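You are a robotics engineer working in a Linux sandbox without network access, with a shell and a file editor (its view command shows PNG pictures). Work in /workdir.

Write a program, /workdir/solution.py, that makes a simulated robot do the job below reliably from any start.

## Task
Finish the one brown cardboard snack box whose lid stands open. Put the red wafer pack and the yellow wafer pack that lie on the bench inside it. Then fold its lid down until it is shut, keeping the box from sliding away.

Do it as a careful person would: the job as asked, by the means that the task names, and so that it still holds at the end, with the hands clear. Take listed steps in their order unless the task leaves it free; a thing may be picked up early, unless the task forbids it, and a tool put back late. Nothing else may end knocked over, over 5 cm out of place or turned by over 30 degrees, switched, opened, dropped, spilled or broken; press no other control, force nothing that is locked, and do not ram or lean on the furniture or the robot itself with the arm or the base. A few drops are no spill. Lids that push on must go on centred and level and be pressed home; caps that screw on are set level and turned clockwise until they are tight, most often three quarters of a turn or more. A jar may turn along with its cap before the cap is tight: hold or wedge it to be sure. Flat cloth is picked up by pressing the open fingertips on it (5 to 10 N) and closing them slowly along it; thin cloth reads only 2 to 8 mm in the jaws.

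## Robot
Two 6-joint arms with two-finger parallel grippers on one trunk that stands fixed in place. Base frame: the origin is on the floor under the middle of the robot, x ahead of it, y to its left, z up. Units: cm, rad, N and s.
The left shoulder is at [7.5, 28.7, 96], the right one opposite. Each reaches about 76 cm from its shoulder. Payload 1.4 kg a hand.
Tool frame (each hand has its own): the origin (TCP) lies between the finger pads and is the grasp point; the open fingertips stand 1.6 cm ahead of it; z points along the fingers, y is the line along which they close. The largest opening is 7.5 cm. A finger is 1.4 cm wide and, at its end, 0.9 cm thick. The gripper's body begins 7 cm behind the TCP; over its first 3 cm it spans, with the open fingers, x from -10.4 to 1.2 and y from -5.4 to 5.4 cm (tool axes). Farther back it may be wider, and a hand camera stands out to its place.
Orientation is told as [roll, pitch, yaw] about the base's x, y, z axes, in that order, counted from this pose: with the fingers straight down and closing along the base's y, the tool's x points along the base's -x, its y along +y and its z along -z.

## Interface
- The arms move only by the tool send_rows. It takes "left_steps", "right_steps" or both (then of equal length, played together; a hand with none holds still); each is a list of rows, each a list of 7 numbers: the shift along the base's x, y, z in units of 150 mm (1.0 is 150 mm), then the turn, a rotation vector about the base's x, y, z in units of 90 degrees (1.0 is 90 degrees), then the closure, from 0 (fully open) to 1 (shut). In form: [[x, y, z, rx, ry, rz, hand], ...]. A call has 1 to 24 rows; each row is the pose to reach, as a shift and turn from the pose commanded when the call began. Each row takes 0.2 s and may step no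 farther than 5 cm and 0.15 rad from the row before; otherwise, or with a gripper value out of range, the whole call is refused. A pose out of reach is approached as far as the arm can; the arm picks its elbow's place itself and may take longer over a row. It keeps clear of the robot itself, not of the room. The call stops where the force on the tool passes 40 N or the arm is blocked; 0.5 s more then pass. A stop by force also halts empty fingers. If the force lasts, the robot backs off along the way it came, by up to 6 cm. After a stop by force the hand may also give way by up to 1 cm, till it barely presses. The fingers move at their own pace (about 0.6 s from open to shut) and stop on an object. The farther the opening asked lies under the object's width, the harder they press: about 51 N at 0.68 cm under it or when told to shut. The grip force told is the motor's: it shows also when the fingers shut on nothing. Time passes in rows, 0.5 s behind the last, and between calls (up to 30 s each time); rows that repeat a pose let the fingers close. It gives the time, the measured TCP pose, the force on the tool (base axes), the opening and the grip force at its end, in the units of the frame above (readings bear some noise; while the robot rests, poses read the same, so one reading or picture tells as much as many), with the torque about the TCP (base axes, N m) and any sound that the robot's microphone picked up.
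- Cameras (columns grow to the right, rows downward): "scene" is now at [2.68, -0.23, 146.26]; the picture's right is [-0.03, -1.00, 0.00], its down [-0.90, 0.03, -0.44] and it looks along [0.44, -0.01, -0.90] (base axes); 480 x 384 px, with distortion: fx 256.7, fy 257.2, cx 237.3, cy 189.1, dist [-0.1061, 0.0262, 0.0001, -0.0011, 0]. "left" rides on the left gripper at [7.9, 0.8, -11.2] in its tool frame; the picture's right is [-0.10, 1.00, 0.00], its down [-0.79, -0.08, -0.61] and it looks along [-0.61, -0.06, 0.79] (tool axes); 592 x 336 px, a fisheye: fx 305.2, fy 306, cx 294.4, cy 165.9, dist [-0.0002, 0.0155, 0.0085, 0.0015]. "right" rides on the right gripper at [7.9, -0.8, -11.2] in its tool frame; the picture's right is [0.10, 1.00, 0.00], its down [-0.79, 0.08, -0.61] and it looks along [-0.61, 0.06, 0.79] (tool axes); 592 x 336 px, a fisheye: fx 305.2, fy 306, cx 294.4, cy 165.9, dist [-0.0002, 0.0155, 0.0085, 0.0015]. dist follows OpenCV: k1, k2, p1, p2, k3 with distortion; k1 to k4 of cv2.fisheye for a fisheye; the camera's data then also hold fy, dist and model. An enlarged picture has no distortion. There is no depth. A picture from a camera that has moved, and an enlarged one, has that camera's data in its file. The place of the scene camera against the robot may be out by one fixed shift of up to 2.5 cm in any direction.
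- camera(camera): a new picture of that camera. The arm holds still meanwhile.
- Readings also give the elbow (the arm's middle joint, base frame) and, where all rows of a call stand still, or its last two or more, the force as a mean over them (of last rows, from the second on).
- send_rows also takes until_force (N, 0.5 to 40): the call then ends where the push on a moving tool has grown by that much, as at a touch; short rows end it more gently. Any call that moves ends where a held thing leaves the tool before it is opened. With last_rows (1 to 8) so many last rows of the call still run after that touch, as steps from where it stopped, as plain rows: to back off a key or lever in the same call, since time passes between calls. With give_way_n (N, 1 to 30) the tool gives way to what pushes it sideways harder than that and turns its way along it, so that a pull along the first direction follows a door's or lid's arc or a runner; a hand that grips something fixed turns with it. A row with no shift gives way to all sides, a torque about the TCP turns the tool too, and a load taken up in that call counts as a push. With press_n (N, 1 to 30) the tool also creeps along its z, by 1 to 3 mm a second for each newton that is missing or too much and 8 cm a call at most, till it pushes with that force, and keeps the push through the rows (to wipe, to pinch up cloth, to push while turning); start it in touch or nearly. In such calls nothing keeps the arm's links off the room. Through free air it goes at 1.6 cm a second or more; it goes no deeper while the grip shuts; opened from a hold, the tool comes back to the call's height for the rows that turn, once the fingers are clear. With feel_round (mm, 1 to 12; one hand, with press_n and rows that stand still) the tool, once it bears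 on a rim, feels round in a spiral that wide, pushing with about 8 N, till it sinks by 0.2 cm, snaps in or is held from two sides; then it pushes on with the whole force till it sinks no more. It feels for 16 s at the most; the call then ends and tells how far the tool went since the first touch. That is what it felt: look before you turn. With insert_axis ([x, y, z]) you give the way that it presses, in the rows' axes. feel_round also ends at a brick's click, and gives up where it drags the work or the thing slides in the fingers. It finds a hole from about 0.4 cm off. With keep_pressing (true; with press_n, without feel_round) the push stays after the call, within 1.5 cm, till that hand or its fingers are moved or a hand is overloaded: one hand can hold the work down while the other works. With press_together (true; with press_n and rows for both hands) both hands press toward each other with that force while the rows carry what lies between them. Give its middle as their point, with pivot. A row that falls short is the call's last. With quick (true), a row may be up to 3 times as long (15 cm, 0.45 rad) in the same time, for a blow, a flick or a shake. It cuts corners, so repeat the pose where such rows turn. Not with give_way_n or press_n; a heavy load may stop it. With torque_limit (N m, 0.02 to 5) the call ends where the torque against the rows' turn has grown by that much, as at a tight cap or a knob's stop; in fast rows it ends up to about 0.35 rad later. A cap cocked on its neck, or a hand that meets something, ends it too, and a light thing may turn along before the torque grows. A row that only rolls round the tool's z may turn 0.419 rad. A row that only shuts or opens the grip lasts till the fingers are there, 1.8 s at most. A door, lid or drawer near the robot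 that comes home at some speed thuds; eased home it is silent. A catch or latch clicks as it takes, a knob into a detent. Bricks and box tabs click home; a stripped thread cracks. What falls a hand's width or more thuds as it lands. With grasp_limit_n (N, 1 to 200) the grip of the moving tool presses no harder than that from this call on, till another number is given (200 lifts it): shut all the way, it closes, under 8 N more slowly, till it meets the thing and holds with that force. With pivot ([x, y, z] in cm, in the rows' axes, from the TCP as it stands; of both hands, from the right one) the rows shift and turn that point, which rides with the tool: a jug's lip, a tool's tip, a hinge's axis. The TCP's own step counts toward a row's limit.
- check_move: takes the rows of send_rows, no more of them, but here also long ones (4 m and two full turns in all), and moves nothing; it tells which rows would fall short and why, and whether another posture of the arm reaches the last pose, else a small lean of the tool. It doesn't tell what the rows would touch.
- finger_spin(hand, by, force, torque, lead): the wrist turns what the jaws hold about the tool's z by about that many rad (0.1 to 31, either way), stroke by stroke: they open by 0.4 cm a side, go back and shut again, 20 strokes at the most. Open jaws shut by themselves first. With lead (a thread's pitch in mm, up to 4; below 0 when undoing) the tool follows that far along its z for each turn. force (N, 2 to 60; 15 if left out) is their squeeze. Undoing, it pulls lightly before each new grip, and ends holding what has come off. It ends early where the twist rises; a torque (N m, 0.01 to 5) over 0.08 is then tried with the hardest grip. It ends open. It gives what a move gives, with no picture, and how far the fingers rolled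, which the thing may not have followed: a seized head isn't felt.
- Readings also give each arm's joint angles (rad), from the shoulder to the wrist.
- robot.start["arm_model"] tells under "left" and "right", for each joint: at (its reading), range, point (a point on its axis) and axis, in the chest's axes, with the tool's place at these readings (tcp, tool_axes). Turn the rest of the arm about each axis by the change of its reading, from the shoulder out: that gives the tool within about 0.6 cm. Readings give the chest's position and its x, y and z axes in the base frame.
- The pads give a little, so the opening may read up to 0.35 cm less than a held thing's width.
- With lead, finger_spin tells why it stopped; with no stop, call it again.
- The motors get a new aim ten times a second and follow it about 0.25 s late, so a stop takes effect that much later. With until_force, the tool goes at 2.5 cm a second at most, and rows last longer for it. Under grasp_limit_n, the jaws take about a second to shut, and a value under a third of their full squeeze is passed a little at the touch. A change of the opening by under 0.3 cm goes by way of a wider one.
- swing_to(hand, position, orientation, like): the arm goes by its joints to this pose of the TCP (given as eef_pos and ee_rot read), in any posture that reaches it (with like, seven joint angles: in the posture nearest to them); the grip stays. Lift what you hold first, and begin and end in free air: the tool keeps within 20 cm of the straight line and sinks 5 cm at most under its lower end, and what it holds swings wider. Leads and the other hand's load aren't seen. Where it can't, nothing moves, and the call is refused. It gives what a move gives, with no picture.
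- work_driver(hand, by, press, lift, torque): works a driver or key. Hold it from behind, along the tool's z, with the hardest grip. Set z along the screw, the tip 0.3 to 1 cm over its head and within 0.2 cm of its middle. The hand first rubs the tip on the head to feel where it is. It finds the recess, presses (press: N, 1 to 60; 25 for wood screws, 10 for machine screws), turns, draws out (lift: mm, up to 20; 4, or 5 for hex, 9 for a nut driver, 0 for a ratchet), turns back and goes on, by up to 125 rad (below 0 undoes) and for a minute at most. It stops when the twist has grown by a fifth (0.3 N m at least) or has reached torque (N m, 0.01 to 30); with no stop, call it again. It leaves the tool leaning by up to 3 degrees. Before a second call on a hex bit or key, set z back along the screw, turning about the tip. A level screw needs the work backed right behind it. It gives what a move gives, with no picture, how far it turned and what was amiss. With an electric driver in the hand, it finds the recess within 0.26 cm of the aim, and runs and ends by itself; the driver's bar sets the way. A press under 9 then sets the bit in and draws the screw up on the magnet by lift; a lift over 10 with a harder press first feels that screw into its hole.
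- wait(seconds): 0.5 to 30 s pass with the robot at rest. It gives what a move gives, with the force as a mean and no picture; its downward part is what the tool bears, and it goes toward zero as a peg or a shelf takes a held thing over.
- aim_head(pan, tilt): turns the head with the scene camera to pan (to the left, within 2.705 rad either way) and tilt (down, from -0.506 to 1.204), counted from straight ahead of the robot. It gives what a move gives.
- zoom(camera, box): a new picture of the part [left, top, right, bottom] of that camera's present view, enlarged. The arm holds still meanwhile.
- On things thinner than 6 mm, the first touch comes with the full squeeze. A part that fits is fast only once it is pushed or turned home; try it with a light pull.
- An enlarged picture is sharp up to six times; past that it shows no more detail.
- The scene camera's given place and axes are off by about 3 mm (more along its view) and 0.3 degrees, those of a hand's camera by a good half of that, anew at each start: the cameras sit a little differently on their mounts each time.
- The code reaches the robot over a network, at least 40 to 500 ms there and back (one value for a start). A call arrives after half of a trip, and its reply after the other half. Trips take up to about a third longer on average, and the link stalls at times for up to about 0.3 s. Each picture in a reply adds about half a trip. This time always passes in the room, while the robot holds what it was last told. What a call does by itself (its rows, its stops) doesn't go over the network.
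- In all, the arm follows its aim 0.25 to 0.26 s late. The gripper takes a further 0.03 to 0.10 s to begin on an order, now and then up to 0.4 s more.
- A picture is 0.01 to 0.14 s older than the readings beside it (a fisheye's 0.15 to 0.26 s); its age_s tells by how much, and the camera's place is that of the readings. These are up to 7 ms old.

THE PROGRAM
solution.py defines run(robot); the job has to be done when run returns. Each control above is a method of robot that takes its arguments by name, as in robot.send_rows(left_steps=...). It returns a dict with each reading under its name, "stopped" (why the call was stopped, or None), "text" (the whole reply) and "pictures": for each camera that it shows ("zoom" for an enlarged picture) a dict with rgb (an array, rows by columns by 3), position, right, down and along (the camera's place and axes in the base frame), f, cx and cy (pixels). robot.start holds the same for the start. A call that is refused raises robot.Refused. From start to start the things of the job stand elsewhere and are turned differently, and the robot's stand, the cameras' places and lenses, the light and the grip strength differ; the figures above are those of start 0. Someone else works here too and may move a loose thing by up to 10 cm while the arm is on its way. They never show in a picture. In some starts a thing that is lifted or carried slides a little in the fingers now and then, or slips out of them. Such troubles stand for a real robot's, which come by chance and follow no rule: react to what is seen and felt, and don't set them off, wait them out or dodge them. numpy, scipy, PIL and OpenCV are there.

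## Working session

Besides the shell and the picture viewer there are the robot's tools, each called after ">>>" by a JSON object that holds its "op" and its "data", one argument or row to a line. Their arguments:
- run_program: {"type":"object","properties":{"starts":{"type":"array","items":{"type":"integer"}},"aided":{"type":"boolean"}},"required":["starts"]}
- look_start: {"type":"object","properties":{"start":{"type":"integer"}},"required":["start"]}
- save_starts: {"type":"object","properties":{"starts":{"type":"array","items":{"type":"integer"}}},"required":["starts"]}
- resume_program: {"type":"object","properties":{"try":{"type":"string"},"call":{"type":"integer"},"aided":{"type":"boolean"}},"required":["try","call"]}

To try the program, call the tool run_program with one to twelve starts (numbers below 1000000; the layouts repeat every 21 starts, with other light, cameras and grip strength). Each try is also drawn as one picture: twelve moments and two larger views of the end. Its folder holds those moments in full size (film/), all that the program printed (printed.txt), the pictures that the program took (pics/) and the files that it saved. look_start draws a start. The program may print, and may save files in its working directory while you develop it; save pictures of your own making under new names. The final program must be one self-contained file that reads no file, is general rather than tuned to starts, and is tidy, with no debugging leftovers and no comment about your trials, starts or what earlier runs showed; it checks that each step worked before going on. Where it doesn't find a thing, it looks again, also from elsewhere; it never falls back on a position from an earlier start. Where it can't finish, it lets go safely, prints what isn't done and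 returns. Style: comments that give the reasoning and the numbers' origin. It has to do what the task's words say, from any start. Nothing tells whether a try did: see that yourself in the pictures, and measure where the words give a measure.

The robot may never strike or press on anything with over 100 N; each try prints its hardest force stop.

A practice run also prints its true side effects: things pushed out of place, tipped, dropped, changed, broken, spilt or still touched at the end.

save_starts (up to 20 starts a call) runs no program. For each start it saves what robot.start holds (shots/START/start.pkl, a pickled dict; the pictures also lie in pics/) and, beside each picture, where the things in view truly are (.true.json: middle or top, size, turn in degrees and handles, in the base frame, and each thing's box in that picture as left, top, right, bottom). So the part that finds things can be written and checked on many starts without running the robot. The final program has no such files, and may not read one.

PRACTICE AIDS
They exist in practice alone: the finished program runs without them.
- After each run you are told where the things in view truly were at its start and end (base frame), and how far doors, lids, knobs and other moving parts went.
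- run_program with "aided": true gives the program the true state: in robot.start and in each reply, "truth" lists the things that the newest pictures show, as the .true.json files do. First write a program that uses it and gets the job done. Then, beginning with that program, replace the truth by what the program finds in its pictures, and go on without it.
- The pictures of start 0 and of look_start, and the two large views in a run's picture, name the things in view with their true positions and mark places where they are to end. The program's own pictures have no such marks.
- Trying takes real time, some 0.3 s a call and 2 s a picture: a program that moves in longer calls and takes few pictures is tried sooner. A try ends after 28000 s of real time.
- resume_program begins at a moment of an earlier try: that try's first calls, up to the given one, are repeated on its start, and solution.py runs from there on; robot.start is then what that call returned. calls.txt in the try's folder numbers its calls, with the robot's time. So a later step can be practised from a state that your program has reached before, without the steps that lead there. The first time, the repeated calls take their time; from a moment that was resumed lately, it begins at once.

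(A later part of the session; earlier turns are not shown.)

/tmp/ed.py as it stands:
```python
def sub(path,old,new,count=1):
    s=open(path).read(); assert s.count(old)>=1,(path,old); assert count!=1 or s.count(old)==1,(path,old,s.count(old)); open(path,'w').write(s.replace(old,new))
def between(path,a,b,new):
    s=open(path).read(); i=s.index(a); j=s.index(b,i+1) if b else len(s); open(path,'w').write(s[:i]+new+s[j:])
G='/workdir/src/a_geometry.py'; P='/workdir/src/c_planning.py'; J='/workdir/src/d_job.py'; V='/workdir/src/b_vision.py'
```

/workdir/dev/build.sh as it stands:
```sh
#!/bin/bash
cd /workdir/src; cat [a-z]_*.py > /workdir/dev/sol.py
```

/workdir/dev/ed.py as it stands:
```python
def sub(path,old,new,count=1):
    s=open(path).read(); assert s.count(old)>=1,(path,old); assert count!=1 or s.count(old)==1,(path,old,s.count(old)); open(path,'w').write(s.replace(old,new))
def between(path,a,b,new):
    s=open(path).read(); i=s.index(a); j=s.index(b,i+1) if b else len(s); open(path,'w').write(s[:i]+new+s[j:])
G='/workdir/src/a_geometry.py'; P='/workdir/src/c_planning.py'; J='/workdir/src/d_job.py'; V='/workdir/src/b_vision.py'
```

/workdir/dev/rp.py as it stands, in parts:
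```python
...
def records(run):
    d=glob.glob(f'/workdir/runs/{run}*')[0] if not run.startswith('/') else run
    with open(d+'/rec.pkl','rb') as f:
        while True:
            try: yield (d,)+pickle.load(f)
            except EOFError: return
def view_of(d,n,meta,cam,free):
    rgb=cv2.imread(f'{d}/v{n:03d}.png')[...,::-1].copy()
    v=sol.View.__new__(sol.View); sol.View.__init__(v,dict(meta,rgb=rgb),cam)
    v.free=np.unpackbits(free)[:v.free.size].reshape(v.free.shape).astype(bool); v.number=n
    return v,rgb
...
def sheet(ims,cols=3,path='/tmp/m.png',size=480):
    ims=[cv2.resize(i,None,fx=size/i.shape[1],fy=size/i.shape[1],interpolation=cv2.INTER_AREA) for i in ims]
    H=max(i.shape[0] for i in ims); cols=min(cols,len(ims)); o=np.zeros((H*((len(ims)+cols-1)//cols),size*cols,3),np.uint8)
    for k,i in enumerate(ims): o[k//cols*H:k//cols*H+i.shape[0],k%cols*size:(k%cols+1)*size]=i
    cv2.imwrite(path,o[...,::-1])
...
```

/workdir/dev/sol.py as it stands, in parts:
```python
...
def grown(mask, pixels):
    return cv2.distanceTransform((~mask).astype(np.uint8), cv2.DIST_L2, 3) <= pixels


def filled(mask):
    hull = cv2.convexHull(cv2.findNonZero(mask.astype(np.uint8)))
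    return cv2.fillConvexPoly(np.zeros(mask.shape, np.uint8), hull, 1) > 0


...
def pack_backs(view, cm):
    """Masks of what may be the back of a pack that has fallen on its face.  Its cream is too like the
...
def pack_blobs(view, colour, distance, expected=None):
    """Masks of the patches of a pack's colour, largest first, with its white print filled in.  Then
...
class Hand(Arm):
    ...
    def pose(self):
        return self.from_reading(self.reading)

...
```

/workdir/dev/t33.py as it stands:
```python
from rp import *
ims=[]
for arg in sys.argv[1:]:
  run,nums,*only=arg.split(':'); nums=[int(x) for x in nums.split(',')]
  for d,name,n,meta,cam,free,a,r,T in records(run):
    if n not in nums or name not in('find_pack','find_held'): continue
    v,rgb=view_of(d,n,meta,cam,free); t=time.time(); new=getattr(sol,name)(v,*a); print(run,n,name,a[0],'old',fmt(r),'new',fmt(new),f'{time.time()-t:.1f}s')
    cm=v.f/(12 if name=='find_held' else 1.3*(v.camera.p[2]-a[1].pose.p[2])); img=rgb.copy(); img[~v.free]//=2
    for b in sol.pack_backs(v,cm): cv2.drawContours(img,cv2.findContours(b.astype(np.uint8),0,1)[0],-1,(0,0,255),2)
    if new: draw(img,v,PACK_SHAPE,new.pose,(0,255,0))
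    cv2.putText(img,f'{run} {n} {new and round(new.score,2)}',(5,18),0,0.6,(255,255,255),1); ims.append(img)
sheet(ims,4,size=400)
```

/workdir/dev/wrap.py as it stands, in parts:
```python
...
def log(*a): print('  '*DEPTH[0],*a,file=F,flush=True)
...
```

```bash
cd /workdir; cat src/d_job.py | head -330
```

```text
# ------------------------------------------------------------------------------- the hands

SQUEEZE = 20.0           # N: ample for 25 g, and gentle on wafers
SHUT = rad(2.5)          # the lid's edge then stands 0.5 cm high at most
ROWS_PER_CALL = 24
TRIES = 9                # for each pack and the lid; a pack takes three if it is dragged and regripped
USUAL_LEAD = Pose(0.4 * Z, np.eye(3))    # an arm rests from 1.3 cm under its command to 0.5 over it


class Setback(Exception):
    """A step has not worked; the job goes on from a new look at the bench."""


def difference(a, b):
    """The distance and the angle between two poses."""
    return np.linalg.norm(a.p - b.p), np.linalg.norm(rotvec(a.R @ b.R.T))


def near(a, b):
    """Whether two poses differ by no more than a hand's readings stray between postures."""
    distance, angle = difference(a, b)
    return distance < 1.6 and angle < 0.15


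def like(pack, other):
    """A pack looks much the same turned over or end for end: the reading of it nearest to other."""
    turns = [pack.R * signs for signs in ((1, 1, 1), (-1, -1, 1), (1, -1, -1), (-1, 1, -1))]
    return Pose(pack.p, max(turns, key=lambda R: np.trace(R.T @ other.R)))


class Hand(Arm):
    """An arm that is driven and read, with its camera and what it holds."""

    def __init__(self, robot, side):
        super().__init__(side)
        self.robot = robot
        self.note(robot.start)
        self.command = self.reading
        self.lead = Pose(0 * Z, np.eye(3))      # how far the command must lead a soft arm
        self.closure = 0.0
        self.sighted = False                    # whether shift and slack have been measured
        self.colour = self.seat = None          # the pack in the jaws and its pose there
        self.origin = None                      # where that pack lay, and the pose it was lifted to
        picture = robot.start["pictures"][side]
        self.mount = compose(invert(self.reading), camera_of(picture))
        # This window enlarges to a square that runs from the palm to 9 degrees past the tool's z.
        rows, columns = picture["rgb"].shape[:2]
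        self.window = [int(0.17 * columns), 0, int(0.83 * columns), int(0.66 * rows)]

    def note(self, reply):
        angles = reply[self.side + "_ee_rot"]
        self.reading = Pose(np.array(reply[self.side + "_eef_pos"], float),
                            Rotation.from_euler("xyz", angles).as_matrix() @ DOWN)
        self.width = reply[self.side + "_width"]

    @property
    def pose(self):
        return self.from_reading(self.reading)

    @property
    def held(self):
        return self.seat and gripped(self.seat)

    def send(self, commands, **options):
        """Play poses, told like the readings, as one row each.

        Rows count from the pose last commanded.  A call that ends early leaves that near the reading.
        """
        for first in range(0, len(commands), ROWS_PER_CALL):
            part = commands[first:first + ROWS_PER_CALL]
            rows = [[*((a.p - self.command.p) / 15).tolist(),
                     *(rotvec(a.R @ self.command.R.T) / (np.pi / 2)).tolist(), self.closure] for a in part]
            reply = self.robot.send_rows(**{self.side + "_steps": rows}, **options)
            self.note(reply)
            self.command = part[-1]
            if reply["stopped"] or "out of reach" in reply["text"]:
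                self.command, self.lead = self.reading, USUAL_LEAD
                raise Setback(f"the {self.side} arm was stopped ({reply['stopped'] or 'out of reach'})")

    def within_reach(self, command):
        """A row that is out of reach would end its call."""
        return arm_at(self.side, joints_for(self.side, command)[0].clip(LOWEST + 0.02, HIGHEST - 0.02))[0]

    def follow(self, poses, steps):
        """Go straight from pose to pose, so many cm and at most 0.1 rad a row, and come to rest."""
        commands = [self.command]
        for pose, step in zip(poses, np.broadcast_to(steps, len(poses))):
            start, aim = commands[-1], self.to_reading(pose)
            aim = self.within_reach(Pose(aim.p + self.lead.p, self.lead.R @ aim.R))
            shift, swing = aim.p - start.p, rotvec(aim.R @ start.R.T)
            count = 1 + int(max(np.linalg.norm(shift) / step, np.linalg.norm(swing) / 0.1))
            commands += [self.within_reach(Pose(start.p + t * shift, rot(t * swing) @ start.R))
                         for t in np.arange(1, count + 1) / count]
        self.send(commands[1:] + commands[-1:])

    def settle(self, pose, step=1.2):
        """Go to a pose, and make up for sag and friction until the reading is within 2 mm of it."""
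        self.follow([pose], step)
        for _ in range(3):
            distance, angle = difference(pose, self.pose)
            if distance < 0.2 and angle < 0.025 or distance > 3:
                break
            # A lead of 2 cm presses with 12 N; what needs more is in the way.
            lead = self.lead.p + 0.8 * (pose.p - self.pose.p)
            self.lead = Pose(lead / max(1, np.linalg.norm(lead) / 2),
                             rot(0.6 * rotvec(pose.R @ self.pose.R.T).clip(-0.05, 0.05)) @ self.lead.R)
            self.follow([pose], step)
        if difference(pose, self.pose)[0] > 1.2:
            self.lead, self.sighted = USUAL_LEAD, False
            raise Setback(f"the {self.side} hand is held up on its way")

    def sweep(self, corners):
        """Turn the joints evenly from corner to corner, more slowly with a load."""
        step, poses = 3.2 if self.held is None else 2.4, []
        for a, b in zip(corners, corners[1:]):
            fine = self.tool(np.linspace(a, b, 9))
            length = np.linalg.norm(np.diff(fine.p, axis=0), axis=1).sum()
            count = int(np.ceil(max(length / step, np.abs(b - a).max() / 0.09) - 0.01))
            if count:
                way = self.tool(np.linspace(a, b, count + 1)[1:])
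                poses += [take(way, k) for k in (*range(count), -1)]     # a pause keeps the corner
        self.lead = USUAL_LEAD
        if poses:
            self.follow(poses, 4.5)

    def open_to(self, width):
        self.closure = float(np.clip(1 - width / FULL_OPENING, 0, 1))

    def work_jaws(self, width):
        """Under a limit the jaws take a second; the rows last longer than that."""
        self.open_to(width)
        self.send([self.command] * 6, grasp_limit_n=SQUEEZE)

    def holds(self):
        """The pads give 0.35 cm; shut on nothing, they read next to nothing."""
        return self.held is not None and abs(self.width - 2 * self.held.half[1]) < 0.7

    def look(self):
        """A view from the hand's camera, less the hand itself.  The picture also renews the reading."""
        picture = self.robot.zoom(camera=self.side, box=self.window)["pictures"]["zoom"]
        self.reading = compose(camera_of(picture), invert(self.mount))
        return View(picture, compose(self.pose, self.mount)).without(hand_solids(self.pose, self.width))

    def align(self, seen, known):
        """Take it for an error of the readings that a thing, known to be here, is seen there.

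        The turn is laid to the three wrist joints, so that it carries over to other postures.
        """
        true = compose(compose(known, invert(seen)), self.pose)
        turned = Pose(self.reading.p + (self.reading.R - true.R) @ WRIST, true.R)
        change = joints_for(self.side, turned)[0] - joints_for(self.side, self.reading)[0]
        self.slack = np.array([0, 0, 0, change[1:4].sum(), *change[4:]])
        self.shift = true.p - self.bent(self.reading, self.slack).p

    def parking(self):
        """Beside the trunk and higher than anything on the bench, out of the head camera's way."""
        return self.from_reading(Pose(BASE * [1, SIDE[self.side], 1] + [17, 16 * SIDE[self.side], 4], DOWN))


# --------------------------------------------------------------------------------- the job


class Job:
    def __init__(self, robot):
        self.robot = robot
        self.hands = [Hand(robot, side) for side in SIDE]
        self.room = self.surface = None
        self.overview = None     # the head camera's whole picture, by which enlargements are aimed
        self.stowed = {}         # packs that a hand has seen in the box, in the box's frame
        self.tries = Counter()

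    def other(self, hand):
        return self.hands[hand is self.hands[0]]

    # ---- seeing with the head

    def aim_head(self, pan, tilt):
        self.robot.aim_head(pan=pan, tilt=tilt)
        self.overview = self.robot.camera(camera="scene")["pictures"]["scene"]

    def behind_arms(self, view, hands):
        """The view less the arms, drawn 1.5 cm thicker than they are, and their loads."""
        angles = rad(np.arange(0, 360, 30))
        circle = np.column_stack([np.cos(angles), np.sin(angles)]) @ view.camera.R[:, :2].T
        solids = [centre + (radius + 1.5) * circle
                  for hand in hands for centre, radius in zip(*hand.outline(hand.pose, hand.width))
                  if to_local(view.camera, centre)[2] > radius]
        solids += [to_world(compose(hand.pose, hand.held.pose), corners(hand.held.half + 0.7))
                   for hand in hands if hand.held]
        return view.without(solids)

    def head_view(self, points):
        """An enlargement that holds the points; it gains nothing past six times."""
        whole = View(self.overview, camera_of(self.overview))
        size, pixels = np.array(whole.free.shape[::-1]), whole.project(points)
        half = size / 2 * np.clip(1.1 * (np.ptp(pixels, axis=0) / size).max(), 1 / 6, 1)
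        middle = np.clip((pixels.min(0) + pixels.max(0)) / 2, half, size - half)
        window = [int(value) for value in (*(middle - half), *(middle + half))]
        picture = self.robot.zoom(camera="scene", box=window)["pictures"]["zoom"]
        return self.behind_arms(View(picture, camera_of(picture)), self.hands)

    def bench_view(self):
        bench = self.room.bench if self.room else BENCH_GUESS
        return self.head_view(np.column_stack(grid(*zip(WORK_LOW, WORK_HIGH), (bench, bench + 10))))

    def box_view(self, box):
        """Takes in the lid both as it is thought to stand and fully open."""
        points = np.concatenate([box_shape(angle).faces.reshape(-1, 3) for angle in (box.lid, LID_OPEN)])
        return self.head_view(to_world(box.pose, 1.1 * points))

    def measure_box(self, box):
        """The box and its lid's angle from an enlargement, if it stands within 2 cm of box."""
        view = self.box_view(box)
        spread = BOX_SPREAD if self.room is None else (3, 3, 0.05, *BOX_SPREAD[3:])
        fit = fit_nearby(view, box_shape(box.lid), box.pose, 2.0, spread)
        if fit.count < 100:
            return None
        for _ in range(2):
            lid = measure_lid(view, Box(fit.pose, box.lid))
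            fit = fit_edges(view, box_shape(lid), fit.pose, spread, (5, 3, 2, 2), box.pose)
        if fit.score < GOOD_FIT:
            return None
        place = np.append(fit.pose.p[:2], self.room.bench if self.room else fit.pose.p[2])
        return Box(Pose(place, turn(Z, yaw_of(fit.pose.R))), lid)

    def find_box(self):
        """Look for the box where it was, then on the whole bench.  Tells whether it was found."""
        box = self.room and self.measure_box(self.room.box)
        if not box:
            view = self.bench_view()
            tries = ([(lid, self.room.bench) for lid in (self.room.box.lid, LID_OPEN, rad(90))] if self.room
                     else [(LID_OPEN, BENCH_GUESS + more) for more in (0, -7, 7)])
            for lid, bench in dict.fromkeys(tries):
                guess = search_box(view, lid, bench)
                box = guess and self.measure_box(Box(guess.pose, lid))
                if box:
                    break
        if box:
            self.room = Room(box, self.room.packs if self.room else {})
            for colour, pack in self.stowed.items():
                self.room = self.room.having(colour, compose(box.pose, pack))
        return bool(box)

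    def watch_box(self):
        """Make sure, as far as the arms let the head see it, that box and lid have not been moved."""
        box = self.room.box
        view = self.box_view(box)
        fit = fit_edges(view, box_shape(box.lid), box.pose, (1, 1, 0.05, *BOX_SPREAD[3:]), (6, 4, 2, 2))
        distance, angle = difference(fit.pose, box.pose)
        if fit.count > 120 and (fit.score < GOOD_FIT - 0.05 or distance > 0.8 or angle > 0.08):
            raise Setback("the box is not where it was")
        if abs(measure_lid(view, Box(fit.pose, box.lid)) - box.lid) > rad(6):
            raise Setback("the lid is not where it was")

    def survey(self):
        """Clear the view and find the box and the packs anew."""
        if self.room and any(difference(hand.pose, hand.parking())[0] > 5 for hand in self.hands):
            self.find_box()                             # the way out has to go round it
        for hand in self.hands:
            if not hand.holds():
                hand.colour = hand.seat = None
            self.park(hand)
        # The head moves the camera a little as it turns, and so shows the bench from elsewhere.
        for pan, tilt in ((0.0, 0.95), (0.3, 0.8), (-0.3, 1.1)):
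            if pan or not self.overview or abs(self.overview["along"][1]) > 0.1:
                self.aim_head(pan, tilt)
            if self.find_box():
                return self.find_packs()
        self.withdraw()                                 # an arm with a load may be hiding it
        raise Setback("the box cannot be found")

    def find_packs(self):
        """A pack that a hand has seen in the box counts as in it until the head sees it outside."""
        box, view, packs = self.room.box, self.bench_view(), {}
        around = view.without([to_world(box.pose, 1.1 * box_shape(0).faces.reshape(-1, 3))])
        for colour in set(COLOURS) - {hand.colour for hand in self.hands}:
            stowed = colour in self.stowed
            fits = [find_pack(self.head_view(middle + corners(np.array([7, 7, 2]))), colour, box)
                    for _, middle in blobs_on_bench(around if stowed else view, colour, self.room.bench)]
            fit = max(filter(None, fits), key=lambda fit: fit.score, default=None)
            if fit and not (stowed and (fit.score < 0.8 or self.room.over_floor(fit.pose))):
                packs[colour] = fit.pose
                self.stowed.pop(colour, None)
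            elif stowed:
                packs[colour] = compose(box.pose, self.stowed[colour])
        self.room = Room(box, packs)
        if not any(hand.held for hand in self.hands):   # an arm with a load hides much of the bench
            self.surface = Surface(view, box, packs.values())

    # ---- moving about, and seeing with the hands

    def travel(self, hand, goal, margin=3.0):
        other = self.other(hand)
        width = max(hand.width, FULL_OPENING * (1 - hand.closure))
        corners = route(hand, self.room, self.surface, goal, width, hand.held, other.outline(other.pose, other.width),
                        margin if hand.sighted else margin + 3)
        if corners is None:
            raise Setback(f"the {hand.side} arm has no free way")
        hand.sweep(corners)

    def park(self, hand):
        """Take the hand out of the head camera's way.  With a load it stays low over the bench."""
        goal = hand.parking()
        if hand.held:
            places = [shifted(hand.origin[1], up * Z) for up in (0, 6, 12, 18)]
            goal = max(places, key=lambda pose: min(hand.clearance(self.room, pose, hand.width, hand.held), 2.5))
        if difference(hand.pose, goal)[0] > 3:
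            if self.room:
                self.travel(hand, goal, 4.0)
            else:                                       # the hands begin well above the bench
                hand.follow([goal], 3.2)

    def sight_box(self, hand, view):
        """Measure the errors of the hand's readings against the box.  Tells whether that worked.

        At first they add up the head camera's 2.5 cm and the hand's 2 cm and 6 degrees; later only
        what a change of posture does to them.
        """
        span, shift, twist = (2.0, 0.5, 0.02) if hand.sighted else (6.5, 2.5, 0.07)
        box, view = self.room.box, self.behind_arms(view, [self.other(hand)])
        if hand.seat:
            view = view.without([to_world(compose(hand.pose, hand.seat), corners(PACK + 0.2))])
        fit = fit_nearby(view, box_shape(box.lid), box.pose, span, (shift,) * 3 + (twist,) * 3, hand.pose.p)
        if fit.count < 60:                              # too little is in sight to tell either way
            return False
        # From close by the card's thickness blurs the fit; one that bears out the last may be poorer.
        hand.sighted = fit.score > GOOD_FIT - 0.08 * (hand.sighted and near(fit.pose, box.pose))
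        if hand.sighted:
```

```bash
cd /workdir; cat src/d_job.py | tail -n +331; cat dev/rp.py; cat dev/t35.py
```

```text
            hand.align(fit.pose, box.pose)
        return hand.sighted

    def visit_box(self, hand, colour=None):
        """Look at the box from above, from up to three places, until it is measured and, if a colour
        is named, that pack is seen in it or clearly seen elsewhere.  Returns the pack's best fit."""
        hand.open_to(FULL_OPENING)
        fits, seen = [], False
        for pose in box_looks(hand, self.room, 3.5 if hand.sighted else 6.5):
            self.travel(hand, pose)
            view = hand.look()
            self.watch_box()
            if not (hand.sighted and self.sight_box(hand, view) or self.sight_box(hand, view)):
                continue
            seen, view.camera = True, compose(hand.pose, hand.mount)
            # In the box a pack may lie on the other.
            fit = colour and find_pack(view, colour, self.room.box, (0, 2 * PACK[2]), 0.4, 0.03)
            fits += [fit] if fit else []
            if not colour or fit and fit.score > (0.75 if self.room.in_box(fit.pose) else SURE_PACK):
                break
        if not seen:
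            raise Setback(f"the {hand.side} hand does not see the box")
        return max(fits, key=lambda fit: fit.score + 0.1 * self.room.in_box(fit.pose), default=None)

    def planned(self, make, hands_of):
        """Make a plan.  The errors of a hand's readings shift its reach by centimetres, so a hand that
        the plan needs, or that may yet make one possible, first measures them and the plan is made anew."""
        while True:
            plan = make()
            hand = next((h for h in self.hands if not h.sighted and (not plan or h in hands_of(plan))), None)
            if not hand:
                return plan
            self.park(self.other(hand))
            self.visit_box(hand)

    def look_for(self, hand, colour):
        """Look into and round the box for a pack.  Tells whether it was found."""
        fit = self.visit_box(hand, colour)
        if fit:
            self.room = self.room.having(colour, fit.pose)
            if self.room.in_box(fit.pose):
                self.stowed[colour] = compose(invert(self.room.box.pose), fit.pose)
        return bool(fit)

    def sight_pack(self, hand, colour):
        """Measure the pack with the hand's camera, and note its place."""
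        known = self.room.packs[colour]
        height = max(to_world(known, corners(PACK))[:, 2].min() - self.room.bench, 0)
        fit = find_pack(hand.look(), colour, self.room.box, height + np.array([0, -0.8, 0.8]), 0.7, 0.025, known)
        known = fit and like(known, fit.pose)
        if not fit or fit.score < 0.8 and not near(fit.pose, known):
            raise Setback(f"the {colour} pack is not where it was")
        # A slight tilt is more likely the hand's error than the pack's.
        swing = rotvec(fit.pose.R @ known.R.T)
        level = np.hypot(*swing[:2]) < 0.12
        self.room = self.room.having(colour, Pose(fit.pose.p, turn(Z, swing[2]) @ known.R) if level else fit.pose)

    def sight_load(self, hand, view):
        """Make sure that the pack is still held, and measure how it sits between the jaws."""
        if not hand.holds():
            raise Setback(f"the {hand.colour} pack has slipped out")
        view = copy.copy(view)
        view.camera = hand.mount
        fit = find_held(view, hand.colour, hand.seat)
        if fit:
            hand.seat = fit.pose

    # ---- the packs

    def fetch(self, colour, grasp):
        """Grip the pack, steering by the hand's camera on the way down, and lift it.

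        Returns False if the pack lies so differently that it needs a new plan.
        """
        hand, planned, pose = grasp.arm, self.room.packs[colour], grasp.pose
        self.park(self.other(hand))
        hand.open_to(GRIP_OPENING)
        self.travel(hand, backed(pose, HOVER))
        self.watch_box()
        try:
            for back in (3.0, 0.0, 0.0):
                self.sight_pack(hand, colour)
                pack = self.room.packs[colour]
                planned = like(planned, pack)
                followed = compose(pack, compose(invert(planned), grasp.pose))
                if not near(pack, planned) or hand.reach(followed) < 0.4:
                    return False
                pose = followed
                hand.settle(backed(pose, back))
            hand.work_jaws(0)
            hand.seat = seat_after(hand.pose, pack)
            if not hand.holds():
                hand.seat = None
                hand.work_jaws(GRIP_OPENING)
                raise Setback(f"the grip on the {colour} pack has failed")
            hand.colour, hand.origin = colour, (pack, shifted(pose, grasp.lift))
            self.room = self.room.without(colour)
            hand.follow([shifted(pose, 0.8 * Z), shifted(pose, grasp.lift)], 1.0)
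        finally:
            if not hand.seat:
                hand.follow([backed(pose, HOVER)], 1.5)
        self.sight_load(hand, hand.look())
        return True

    def drag(self, colour):
        """Slide a pack that no hand can grip out into the open."""
        plan = self.planned(lambda: drag_plan(self.hands, self.room, colour, self.surface), lambda plan: [plan.arm])
        if not plan:
            raise Setback(f"the {colour} pack lies where no hand can get at it")
        _, hand, touch, step = plan
        self.park(self.other(hand))
        hand.open_to(0)
        self.approach(hand, over(touch))
        press = shifted(touch, -1.2 * Z)                # about 7 N, and still short of the bench
        hand.follow([touch, press, shifted(press, step), shifted(touch, step), shifted(over(touch), step)], 0.7)

    def let_go(self, hand, release):
        """Lower the pack from the entry, open the jaws a little and draw them out the same way."""
        try:
            hand.settle(release.entry)
            hand.settle(release.pose, 1.0)
            if not hand.holds():
                raise Setback(f"the {hand.colour} pack has slipped out")
            hand.work_jaws(2 * hand.held.half[1] + RELEASE_GAP)
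            hand.colour = hand.seat = None
        finally:
            hand.follow([release.entry], 1.2)

    def put_in_box(self, hand, side_costs):
        """Returns False, with the pack still held, if the hand cannot line it up with the box."""
        colour = hand.colour
        for _ in range(4):
            release, planned = release_in_box(hand, self.room, hand.held, side_costs), hand.seat
            if not release:
                break
            self.travel(hand, release.entry)
            view = hand.look()
            self.sight_load(hand, view)
            self.watch_box()
            self.sight_box(hand, view)
            if not hand.sighted:                        # a better view is too high up to take a load to
                break
            # The plan stands if it is still in reach and the pack has slid less than the clearance allows.
            distance, angle = difference(like(hand.seat, planned), planned)
            if distance + 0.5 * PACK[0] * angle < 0.6 and hand.reach(stack([release.entry, release.pose])).min() > 0.4:
                self.let_go(hand, release)
                if not self.look_for(hand, colour):
                    raise Setback(f"the {colour} pack is not to be seen in the box")
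                return True
        return False

    def put_on_bench(self, hand, spot=None):
        """Lay the pack on the spot, else where it came from, else on the nearest bare place that serves."""
        pack = hand.origin[0]
        places = sorted(self.surface.spots, key=lambda place: np.linalg.norm(place - pack.p))[:60:3]
        frames = [Pose(np.append(place[:2], self.room.bench), turn(Z, yaw_of(pack.R))) for place in [pack.p] + places]
        for frame in filter(None, [spot] + frames):
            release = best_release(hand, self.room, hand.held, frame, spot_landings(rad([0, -15, 15])), 5.0)
            if release:
                self.travel(hand, release.entry)
                return self.let_go(hand, release)
        raise Setback(f"the {hand.colour} pack cannot be put down")

    def pick_up(self, colour, side_costs):
        """Plan a grip and make it, anew if the hand finds the pack elsewhere.  Returns the plan, if any."""
        for _ in range(4):
            plan = self.planned(lambda: grip_plan(self.hands, self.room, colour, self.surface.spots, side_costs),
                                lambda plan: [plan.grasp.arm])
            if not plan or self.fetch(colour, plan.grasp):
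                return plan
        raise Setback(f"the {colour} pack does not keep its place")

    def stow(self, colour):
        """One step toward having this pack in the box."""
        hand = next((hand for hand in self.hands if hand.colour == colour), None)
        if not hand and (colour not in self.room.packs or self.room.over_floor(self.room.packs[colour])):
            # The head does not see it, or only over the box's wall: the hands have to look.
            for looker in self.hands:
                if self.look_for(looker, colour):
                    break
                self.park(looker)
            else:
                raise Setback(f"the {colour} pack cannot be found")
            if colour in self.stowed:
                return
        side_costs = costs_of_sides(self.hands, self.room, colour)
        if not hand:
            plan = self.pick_up(colour, side_costs)
            if not plan:
                return self.drag(colour)
            hand = plan.grasp.arm
            if plan.spot:
                return self.put_on_bench(hand, plan.spot)
        if not self.put_in_box(hand, side_costs):
            self.put_on_bench(hand)

    # ---- the lid

    def fold_lid(self):
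        """One stroke of one hand from behind the lid, while the other stops the box from sliding."""
        plan = self.planned(lambda: stroke_plan(self.hands, self.room), lambda plan: [plan.pusher, plan.holder])
        if not plan:
            raise Setback("no hand can get behind the lid")
        pusher, holder, box = plan.pusher, plan.holder, self.room.box
        for hand in self.hands:
            self.park(hand)
            hand.open_to(0)
        if holder:
            self.approach(holder, before_stop(box, plan.stop))
            holder.settle(shifted(plan.stop, -0.5 * box.pose.R[:, 1]), 0.8)     # not to push the box itself
        poses, slants = push_poses(box, plan.R, plan.touch, plan.angles)
        poses = [take(poses, k) for k in range(len(plan.angles))]
        before, behind = way_behind(box, poses[0], slants[0])
        self.approach(pusher, before)
        pusher.settle(behind)
        # The last 20 degrees go slowly, to ease the lid home.
        steps = np.where(plan.angles < rad(15), 0.12, 1.0)
        pusher.follow(poses[:plan.leave + 1], steps[:plan.leave + 1])
        self.room = self.room.with_lid(plan.angles[plan.leave])
        if holder and plan.leave + 1 < len(poses):
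            holder.follow([before_stop(box, plan.stop)], 1.2)
            self.park(holder)
        # Going 0.8 cm farther than the shut lid presses its crease home with about 5 N.
        press = shifted(poses[-1], -0.8 * Z * (plan.angles[-1] == 0))
        pusher.follow(poses[plan.leave + 1:] + [press], np.append(steps[plan.leave + 1:], 0.15))
        self.room = self.room.with_lid(plan.angles[-1])
        pusher.follow(way_behind(self.room.box, poses[-1], slants[-1])[::-1], 1.0)
        if holder and plan.leave + 1 == len(poses):
            holder.follow([before_stop(box, plan.stop)], 1.2)

    def approach(self, hand, pose):
        self.travel(hand, pose)
        view = hand.look()
        self.watch_box()
        self.sight_box(hand, view)
        if not hand.sighted:
            raise Setback(f"the {hand.side} hand is not where it is thought to be")
        hand.settle(pose)

    # ---- the whole

    def undone(self):
        left = [f"the {colour} pack is not in the box" for colour in COLOURS if colour not in self.stowed]
        return left if self.room and self.room.box.lid < SHUT else left + ["the lid is not shut"]

    def next_step(self):
        """The colour of the pack to see to, the one in a hand first, or "lid" once both are in."""
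        loose = [hand.colour for hand in self.hands if hand.held]
        loose = loose or [colour for colour in COLOURS if colour not in self.stowed]
        return min(loose or ["lid"], key=lambda step: self.tries[step] // 3)

    def work(self):
        """Look, do the next step that is wanting, and look again, until none is or one is hopeless."""
        while self.tries["look"] < TRIES:
            step = "look"
            try:
                self.survey()
                step = self.next_step()
                if not self.undone() or self.tries[step] == TRIES:
                    return
                self.tries[step] += 1
                if step == "lid":
                    self.fold_lid()
                else:
                    self.stow(step)
            except (Setback, self.robot.Refused) as trouble:
                self.tries["look"] += step == "look"
                print(f"Looking again: {trouble}.")

    def withdraw(self):
        for hand in self.hands:
            try:
                if hand.holds():
                    self.put_on_bench(hand)
                self.park(hand)
            except (Setback, self.robot.Refused) as trouble:
                print(f"Could not withdraw: {trouble}.")


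def run(robot):
    job = Job(robot)
    job.work()
    job.withdraw()
    undone = job.undone()
    print("Not done: " + "; ".join(undone) + "." if undone else "Both packs are in the box and its lid is shut.")
"""replay recorded vision calls: rp.py run [view numbers] -> /tmp/m.png"""
import sys,pickle,glob,time
import numpy as np, cv2, sol
from sol import *
import wrap; from wrap import fmt; wrap.log=lambda *a:None; wrap.RECORD=False
def records(run):
    d=glob.glob(f'/workdir/runs/{run}*')[0] if not run.startswith('/') else run
    with open(d+'/rec.pkl','rb') as f:
        while True:
            try: yield (d,)+pickle.load(f)
            except EOFError: return
def view_of(d,n,meta,cam,free):
    rgb=cv2.imread(f'{d}/v{n:03d}.png')[...,::-1].copy()
    v=sol.View.__new__(sol.View); sol.View.__init__(v,dict(meta,rgb=rgb),cam)
    v.free=np.unpackbits(free)[:v.free.size].reshape(v.free.shape).astype(bool); v.number=n
    return v,rgb
def draw(img,v,shape,pose,col):
    _,px,_=v.edges_in_sight(shape,pose)
    for p in px: cv2.circle(img,tuple(np.rint(p*8).astype(int)),8,col,-1,cv2.LINE_AA,3)
def sheet(ims,cols=3,path='/tmp/m.png',size=480):
    ims=[cv2.resize(i,None,fx=size/i.shape[1],fy=size/i.shape[1],interpolation=cv2.INTER_AREA) for i in ims]
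    H=max(i.shape[0] for i in ims); cols=min(cols,len(ims)); o=np.zeros((H*((len(ims)+cols-1)//cols),size*cols,3),np.uint8)
    for k,i in enumerate(ims): o[k//cols*H:k//cols*H+i.shape[0],k%cols*size:(k%cols+1)*size]=i
    cv2.imwrite(path,o[...,::-1])
def replay(run,nums,only=None):
    ims=[]
    for d,name,n,meta,cam,free,a,r,T in records(run):
        if n not in nums or name=='measure_lid' or (only and name!=only): continue
        v,rgb=view_of(d,n,meta,cam,free); t=time.time()
        new=getattr(sol,name)(v,*a); print(run,n,name,'old',fmt(r),'new',fmt(new),f'{time.time()-t:.1f}s')
        img=(255*(rgb/255)**0.7).astype(np.uint8); img[~v.free]//=2
        shape=a[0] if name=='fit_nearby' else PACK_SHAPE
        if r: draw(img,v,shape,r.pose,(255,0,255))
        if new: draw(img,v,shape,new.pose,(0,255,0))
        cv2.putText(img,f'{run} {n} {name}',(5,18),0,0.6,(255,255,255),1); ims.append(img)
    return ims
if __name__=='__main__':
    ims=[]
    for arg in sys.argv[1:]:
        run,nums,*only=arg.split(':'); ims+=replay(run,[int(x) for x in nums.split(',')],*only)
    sheet(ims)
from rp import *
import multiprocessing as mp
def one(d):
    out=[]; T0=0; N=0; nb=0
    for d,name,n,meta,cam,free,a,r,T in records(d):
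        if name not in('find_pack','find_held'): continue
        v,rgb=view_of(d,n,meta,cam,free); t=time.process_time(); new=getattr(sol,name)(v,*a); t=time.process_time()-t; T0+=t; N+=1
        if bool(new)!=bool(r) or new and (abs(new.score-r.score)>0.03 or np.linalg.norm(new.pose.p-r.pose.p)>0.15): out.append(f'  {d[14:]} {n} {name} {a[0]} old {fmt(r)} new {fmt(new)} {t:.1f}s')
    return f'{d[14:]} {N} calls {T0:.0f}s'+''.join('\n'+o for o in out)
with mp.Pool(2) as p: print('\n'.join(p.map(one,sum([sorted(glob.glob(f'/workdir/runs/{r}_*')) for r in sys.argv[1:]],[]),1)))
```

```bash
cd /workdir/dev; cat > /tmp/e.py <<'EOF'
from ed import *
between(V,'def pack_backs(view, cm):','def pack_blobs(', '''def pack_backs(view, cm):
    """Masks of what may be the back of a pack that has fallen on its face.  It is cream (yellowness 0.08,
    between the bench's and the card's) or glares white, and a fifth of it is fine dark print."""
    wiped = cv2.morphologyEx(view.tones[..., 0], cv2.MORPH_CLOSE, np.ones((int(0.5 * cm) | 1,) * 2))
    printed = wiped - view.tones[..., 0] > 0.1
    cream = (np.abs(cv2.GaussianBlur(view.yellowness, (0, 0), 1.0) - 0.08) < 0.045) | (wiped > np.log(245))
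    cream = cream & view.free & (view.redness < 0.15) & (view.yellowness < 0.2)
    cream = cv2.morphologyEx(cream.astype(np.uint8), cv2.MORPH_OPEN, np.ones((int(0.15 * cm) + 2,) * 2))
    labels = cv2.connectedComponents(cream, connectivity=4)[1]
    areas = np.bincount(labels[cream > 0]) / cm**2
    patches = [filled(labels == k) for k in np.flatnonzero((areas > 4) & (areas < 150))]
    return [grown(patch, 2) for patch in patches
            if 0.1 < printed[patch].mean() < 0.5 and not grown(~patch, 0.6 * cm).all()]


''')
EOF
PYTHONPATH=. python3 /tmp/e.py; grep -n "def between" -A8 ed.py; bash build.sh; export OMP_NUM_THREADS=1 OPENBLAS_NUM_THREADS=1; python3 t33.py 030:39,44,53,60,66,76 031_start182:51,54,56 031_start77:44,51,57,81 031_start56:80,117,130,145,149,151,158,160,169
```

```text
3:def between(path,a,b,new):
4-    s=open(path).read(); i=s.index(a); j=s.index(b,i+1) if b else len(s); open(path,'w').write(s[:i]+new+s[j:])
5-G='/workdir/src/a_geometry.py'; P='/workdir/src/c_planning.py'; J='/workdir/src/d_job.py'; V='/workdir/src/b_vision.py'
030 39 find_pack red old None new Fit(0.96 n177 P([47.9  9.5 73.2] z[-0.01  0.    1.  ] y27)) 0.5s
030 44 find_pack red old None new Fit(0.91 n177 P([48.1  9.6 72.8] z[-0.03 -0.02  1.  ] y-153)) 20.6s
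030 53 find_pack red old None new Fit(0.85 n110 P([48.1 10.  72.7] z[-0.04  0.    1.  ] y26)) 13.3s
030 60 find_pack red old Fit(0.67 n26 P([41.3  9.3 77.1] z[-0.46  0.18  0.87] y-90)) new Fit(0.98 n141 P([48.1  9.6 72.9] z[-0.02 -0.01  1.  ] y-153)) 0.6s
030 66 find_pack red old None new Fit(0.94 n158 P([47.8  9.6 72.8] z[-0.02  0.01  1.  ] y-153)) 22.0s
030 76 find_pack red old None new Fit(0.92 n141 P([48.   9.5 72.9] z[-0.03  0.02  1.  ] y-153)) 16.2s
031_start182 51 find_pack red old Fit(0.95 n177 P([46.9  9.9 73. ] z[-0.03  0.05  1.  ] y-168)) new Fit(0.92 n177 P([46.9  9.9 73. ] z[-0.04  0.05  1.  ] y12)) 26.6s
031_start182 54 find_pack red old Fit(0.95 n177 P([46.8 10.  73. ] z[-0.03  0.03  1.  ] y12)) new Fit(0.92 n177 P([46.9 10.  72.9] z[-0.04  0.03  1.  ] y12)) 24.9s
031_start182 56 find_pack red old None new Fit(0.92 n177 P([46.6  9.9 73.1] z[-0.02 -0.    1.  ] y12)) 20.5s
031_start77 44 find_pack red old Fit(0.99 n177 P([50.3 10.7 73.4] z[-0.01  0.01  1.  ] y-150)) new Fit(0.96 n177 P([50.3 10.7 73.4] z[-0.01  0.01  1.  ] y-150)) 0.4s
031_start77 51 find_pack red old Fit(0.93 n177 P([50.4 11.  73. ] z[-0.07  0.04  1.  ] y30)) new Fit(0.91 n177 P([50.2 10.9 73.2] z[ 0.   -0.01  1.  ] y-150)) 29.1s
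031_start77 57 find_pack red old Fit(0.73 n50 P([43.7  7.4 77.5] z[0.34 0.68 0.65] y41)) new Fit(0.88 n177 P([50.  10.7 73.1] z[-0.02 -0.01  1.  ] y-150)) 24.3s
031_start77 81 find_pack red old Fit(0.78 n177 P([50.3 10.7 73. ] z[-0.07  0.07  1.  ] y30)) new Fit(0.65 n177 P([49.9 10.5 73.8] z[ 0.24 -0.48  0.85] y30)) 11.3s
031_start56 80 find_pack red old Fit(0.95 n177 P([49.3 16.6 73. ] z[-0. -0.  1.] y-163)) new Fit(0.96 n177 P([49.3 16.6 73. ] z[-0. -0.  1.] y-163)) 0.5s
031_start56 117 find_pack red old Fit(0.65 n106 P([48.9 15.3 74.9] z[-0. -0.  1.] y28)) new Fit(1.02 n63 P([49.2 16.5 72.9] z[-0.01 -0.03  1.  ] y17)) 1.1s
031_start56 130 find_pack red old Fit(0.64 n141 P([49.5 16.8 73.3] z[-0.01  0.    1.  ] y16)) new Fit(0.96 n141 P([49.3 16.7 73.3] z[-0.02  0.    1.  ] y-164)) 1.6s
031_start56 145 find_pack red old Fit(0.94 n141 P([49.2 16.7 72.8] z[-0.01 -0.    1.  ] y17)) new Fit(0.91 n141 P([49.2 16.7 72.8] z[-0.01 -0.01  1.  ] y17)) 29.1s
031_start56 149 find_pack red old Fit(0.63 n141 P([49.3 16.8 72.8] z[-0.02 -0.01  1.  ] y17)) new Fit(0.90 n141 P([49.3 16.8 72.8] z[-0.02 -0.01  1.  ] y17)) 22.6s
031_start56 151 find_pack red old Fit(0.87 n140 P([49.3 16.8 72.7] z[-0.02 -0.01  1.  ] y17)) new Fit(0.87 n140 P([49.3 16.8 72.7] z[-0.02 -0.01  1.  ] y17)) 11.4s
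031_start56 158 find_held red old Fit(0.88 n99 P([0.2 0.2 0.9] z[-0.58 -0.01 -0.82] y179)) new Fit(0.88 n99 P([0.2 0.2 0.9] z[-0.58 -0.01 -0.82] y179)) 5.1s
031_start56 160 find_held red old Fit(0.86 n98 P([0.2 0.1 0.9] z[-0.58 -0.   -0.82] y-180)) new Fit(0.86 n98 P([0.2 0.1 0.9] z[-0.58 -0.   -0.82] y-180)) 5.4s
031_start56 169 find_pack red old Fit(0.90 n177 P([50.8 -0.2 73. ] z[-0.02  0.02  1.  ] y-158)) new Fit(0.88 n177 P([50.6  0.1 73.9] z[-0.03  0.04  1.  ] y22)) 22.6s
```

View /tmp/m.png

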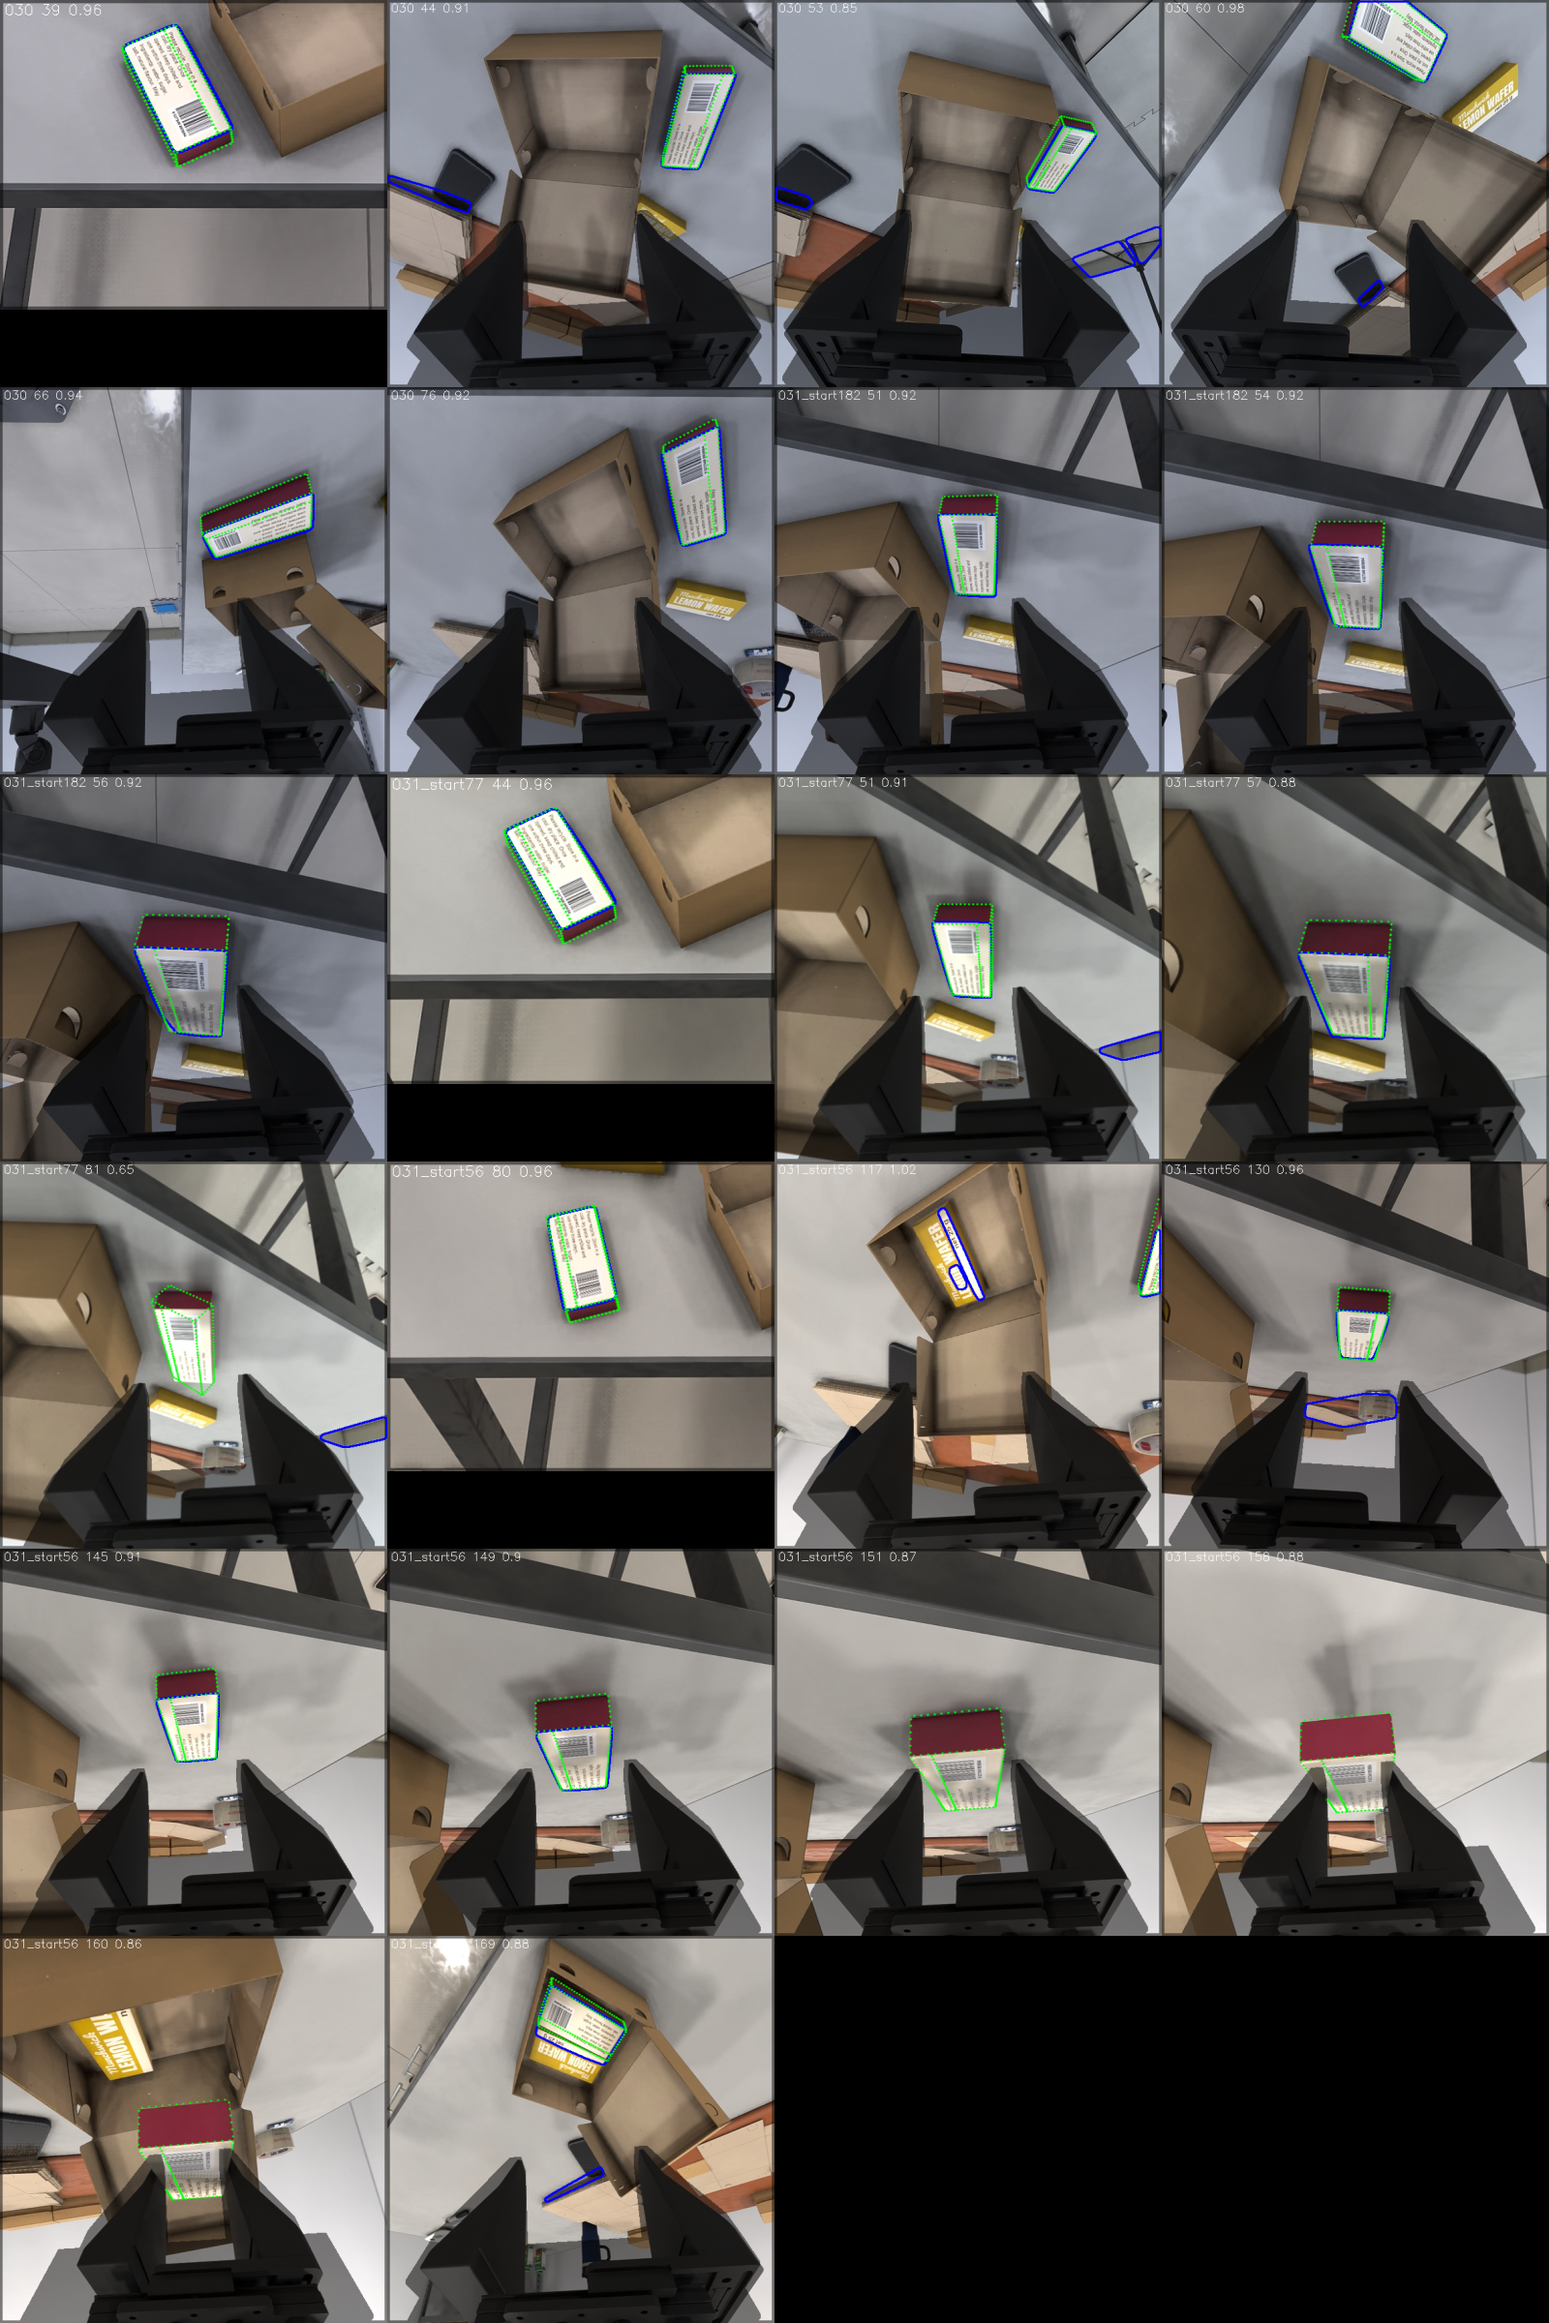

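```bash
cd /workdir/dev; cat > t37.py <<'EOF'
from rp import *
ims=[]
for arg in sys.argv[1:]:
  run,nums,*only=arg.split(':'); nums=[int(x) for x in nums.split(',')]
  for d,name,n,meta,cam,free,a,r,T in records(run):
    if n not in nums or name not in('find_pack','find_held'): continue
    v,rgb=view_of(d,n,meta,cam,free); cm=v.f/(12 if name=='find_held' else 1.3*(v.camera.p[2]-a[1].pose.p[2]))
    wiped = cv2.morphologyEx(v.tones[..., 0], cv2.MORPH_CLOSE, np.ones((int(0.5 * cm) | 1,) * 2))
    printed = wiped - v.tones[..., 0] > 0.1
    y=cv2.GaussianBlur(v.yellowness, (0, 0), 1.0)
    H,W=y.shape; c=(slice(H//4,3*H//4),slice(W//4,3*W//4)); print(run,n,rgb.shape,cm)
    ims+= [rgb[c], cv2.applyColorMap(np.clip(y/0.2*255,0,255).astype(np.uint8),cv2.COLORMAP_JET)[...,::-1][c], np.dstack([printed*255,(np.abs(y-0.08)<0.045)*160,(wiped>np.log(245))*255]).astype(np.uint8)[c]]
sheet(ims,3,size=330)
EOF
python3 t37.py 031_start77:81 031_start56:151,158,160
```

```text
031_start77 81 (592, 592, 3) 18.377843749637922
031_start56 151 (592, 592, 3) 42.64798834701816
031_start56 158 (592, 592, 3) 29.525000000000002
031_start56 160 (592, 592, 3) 29.525000000000002
```

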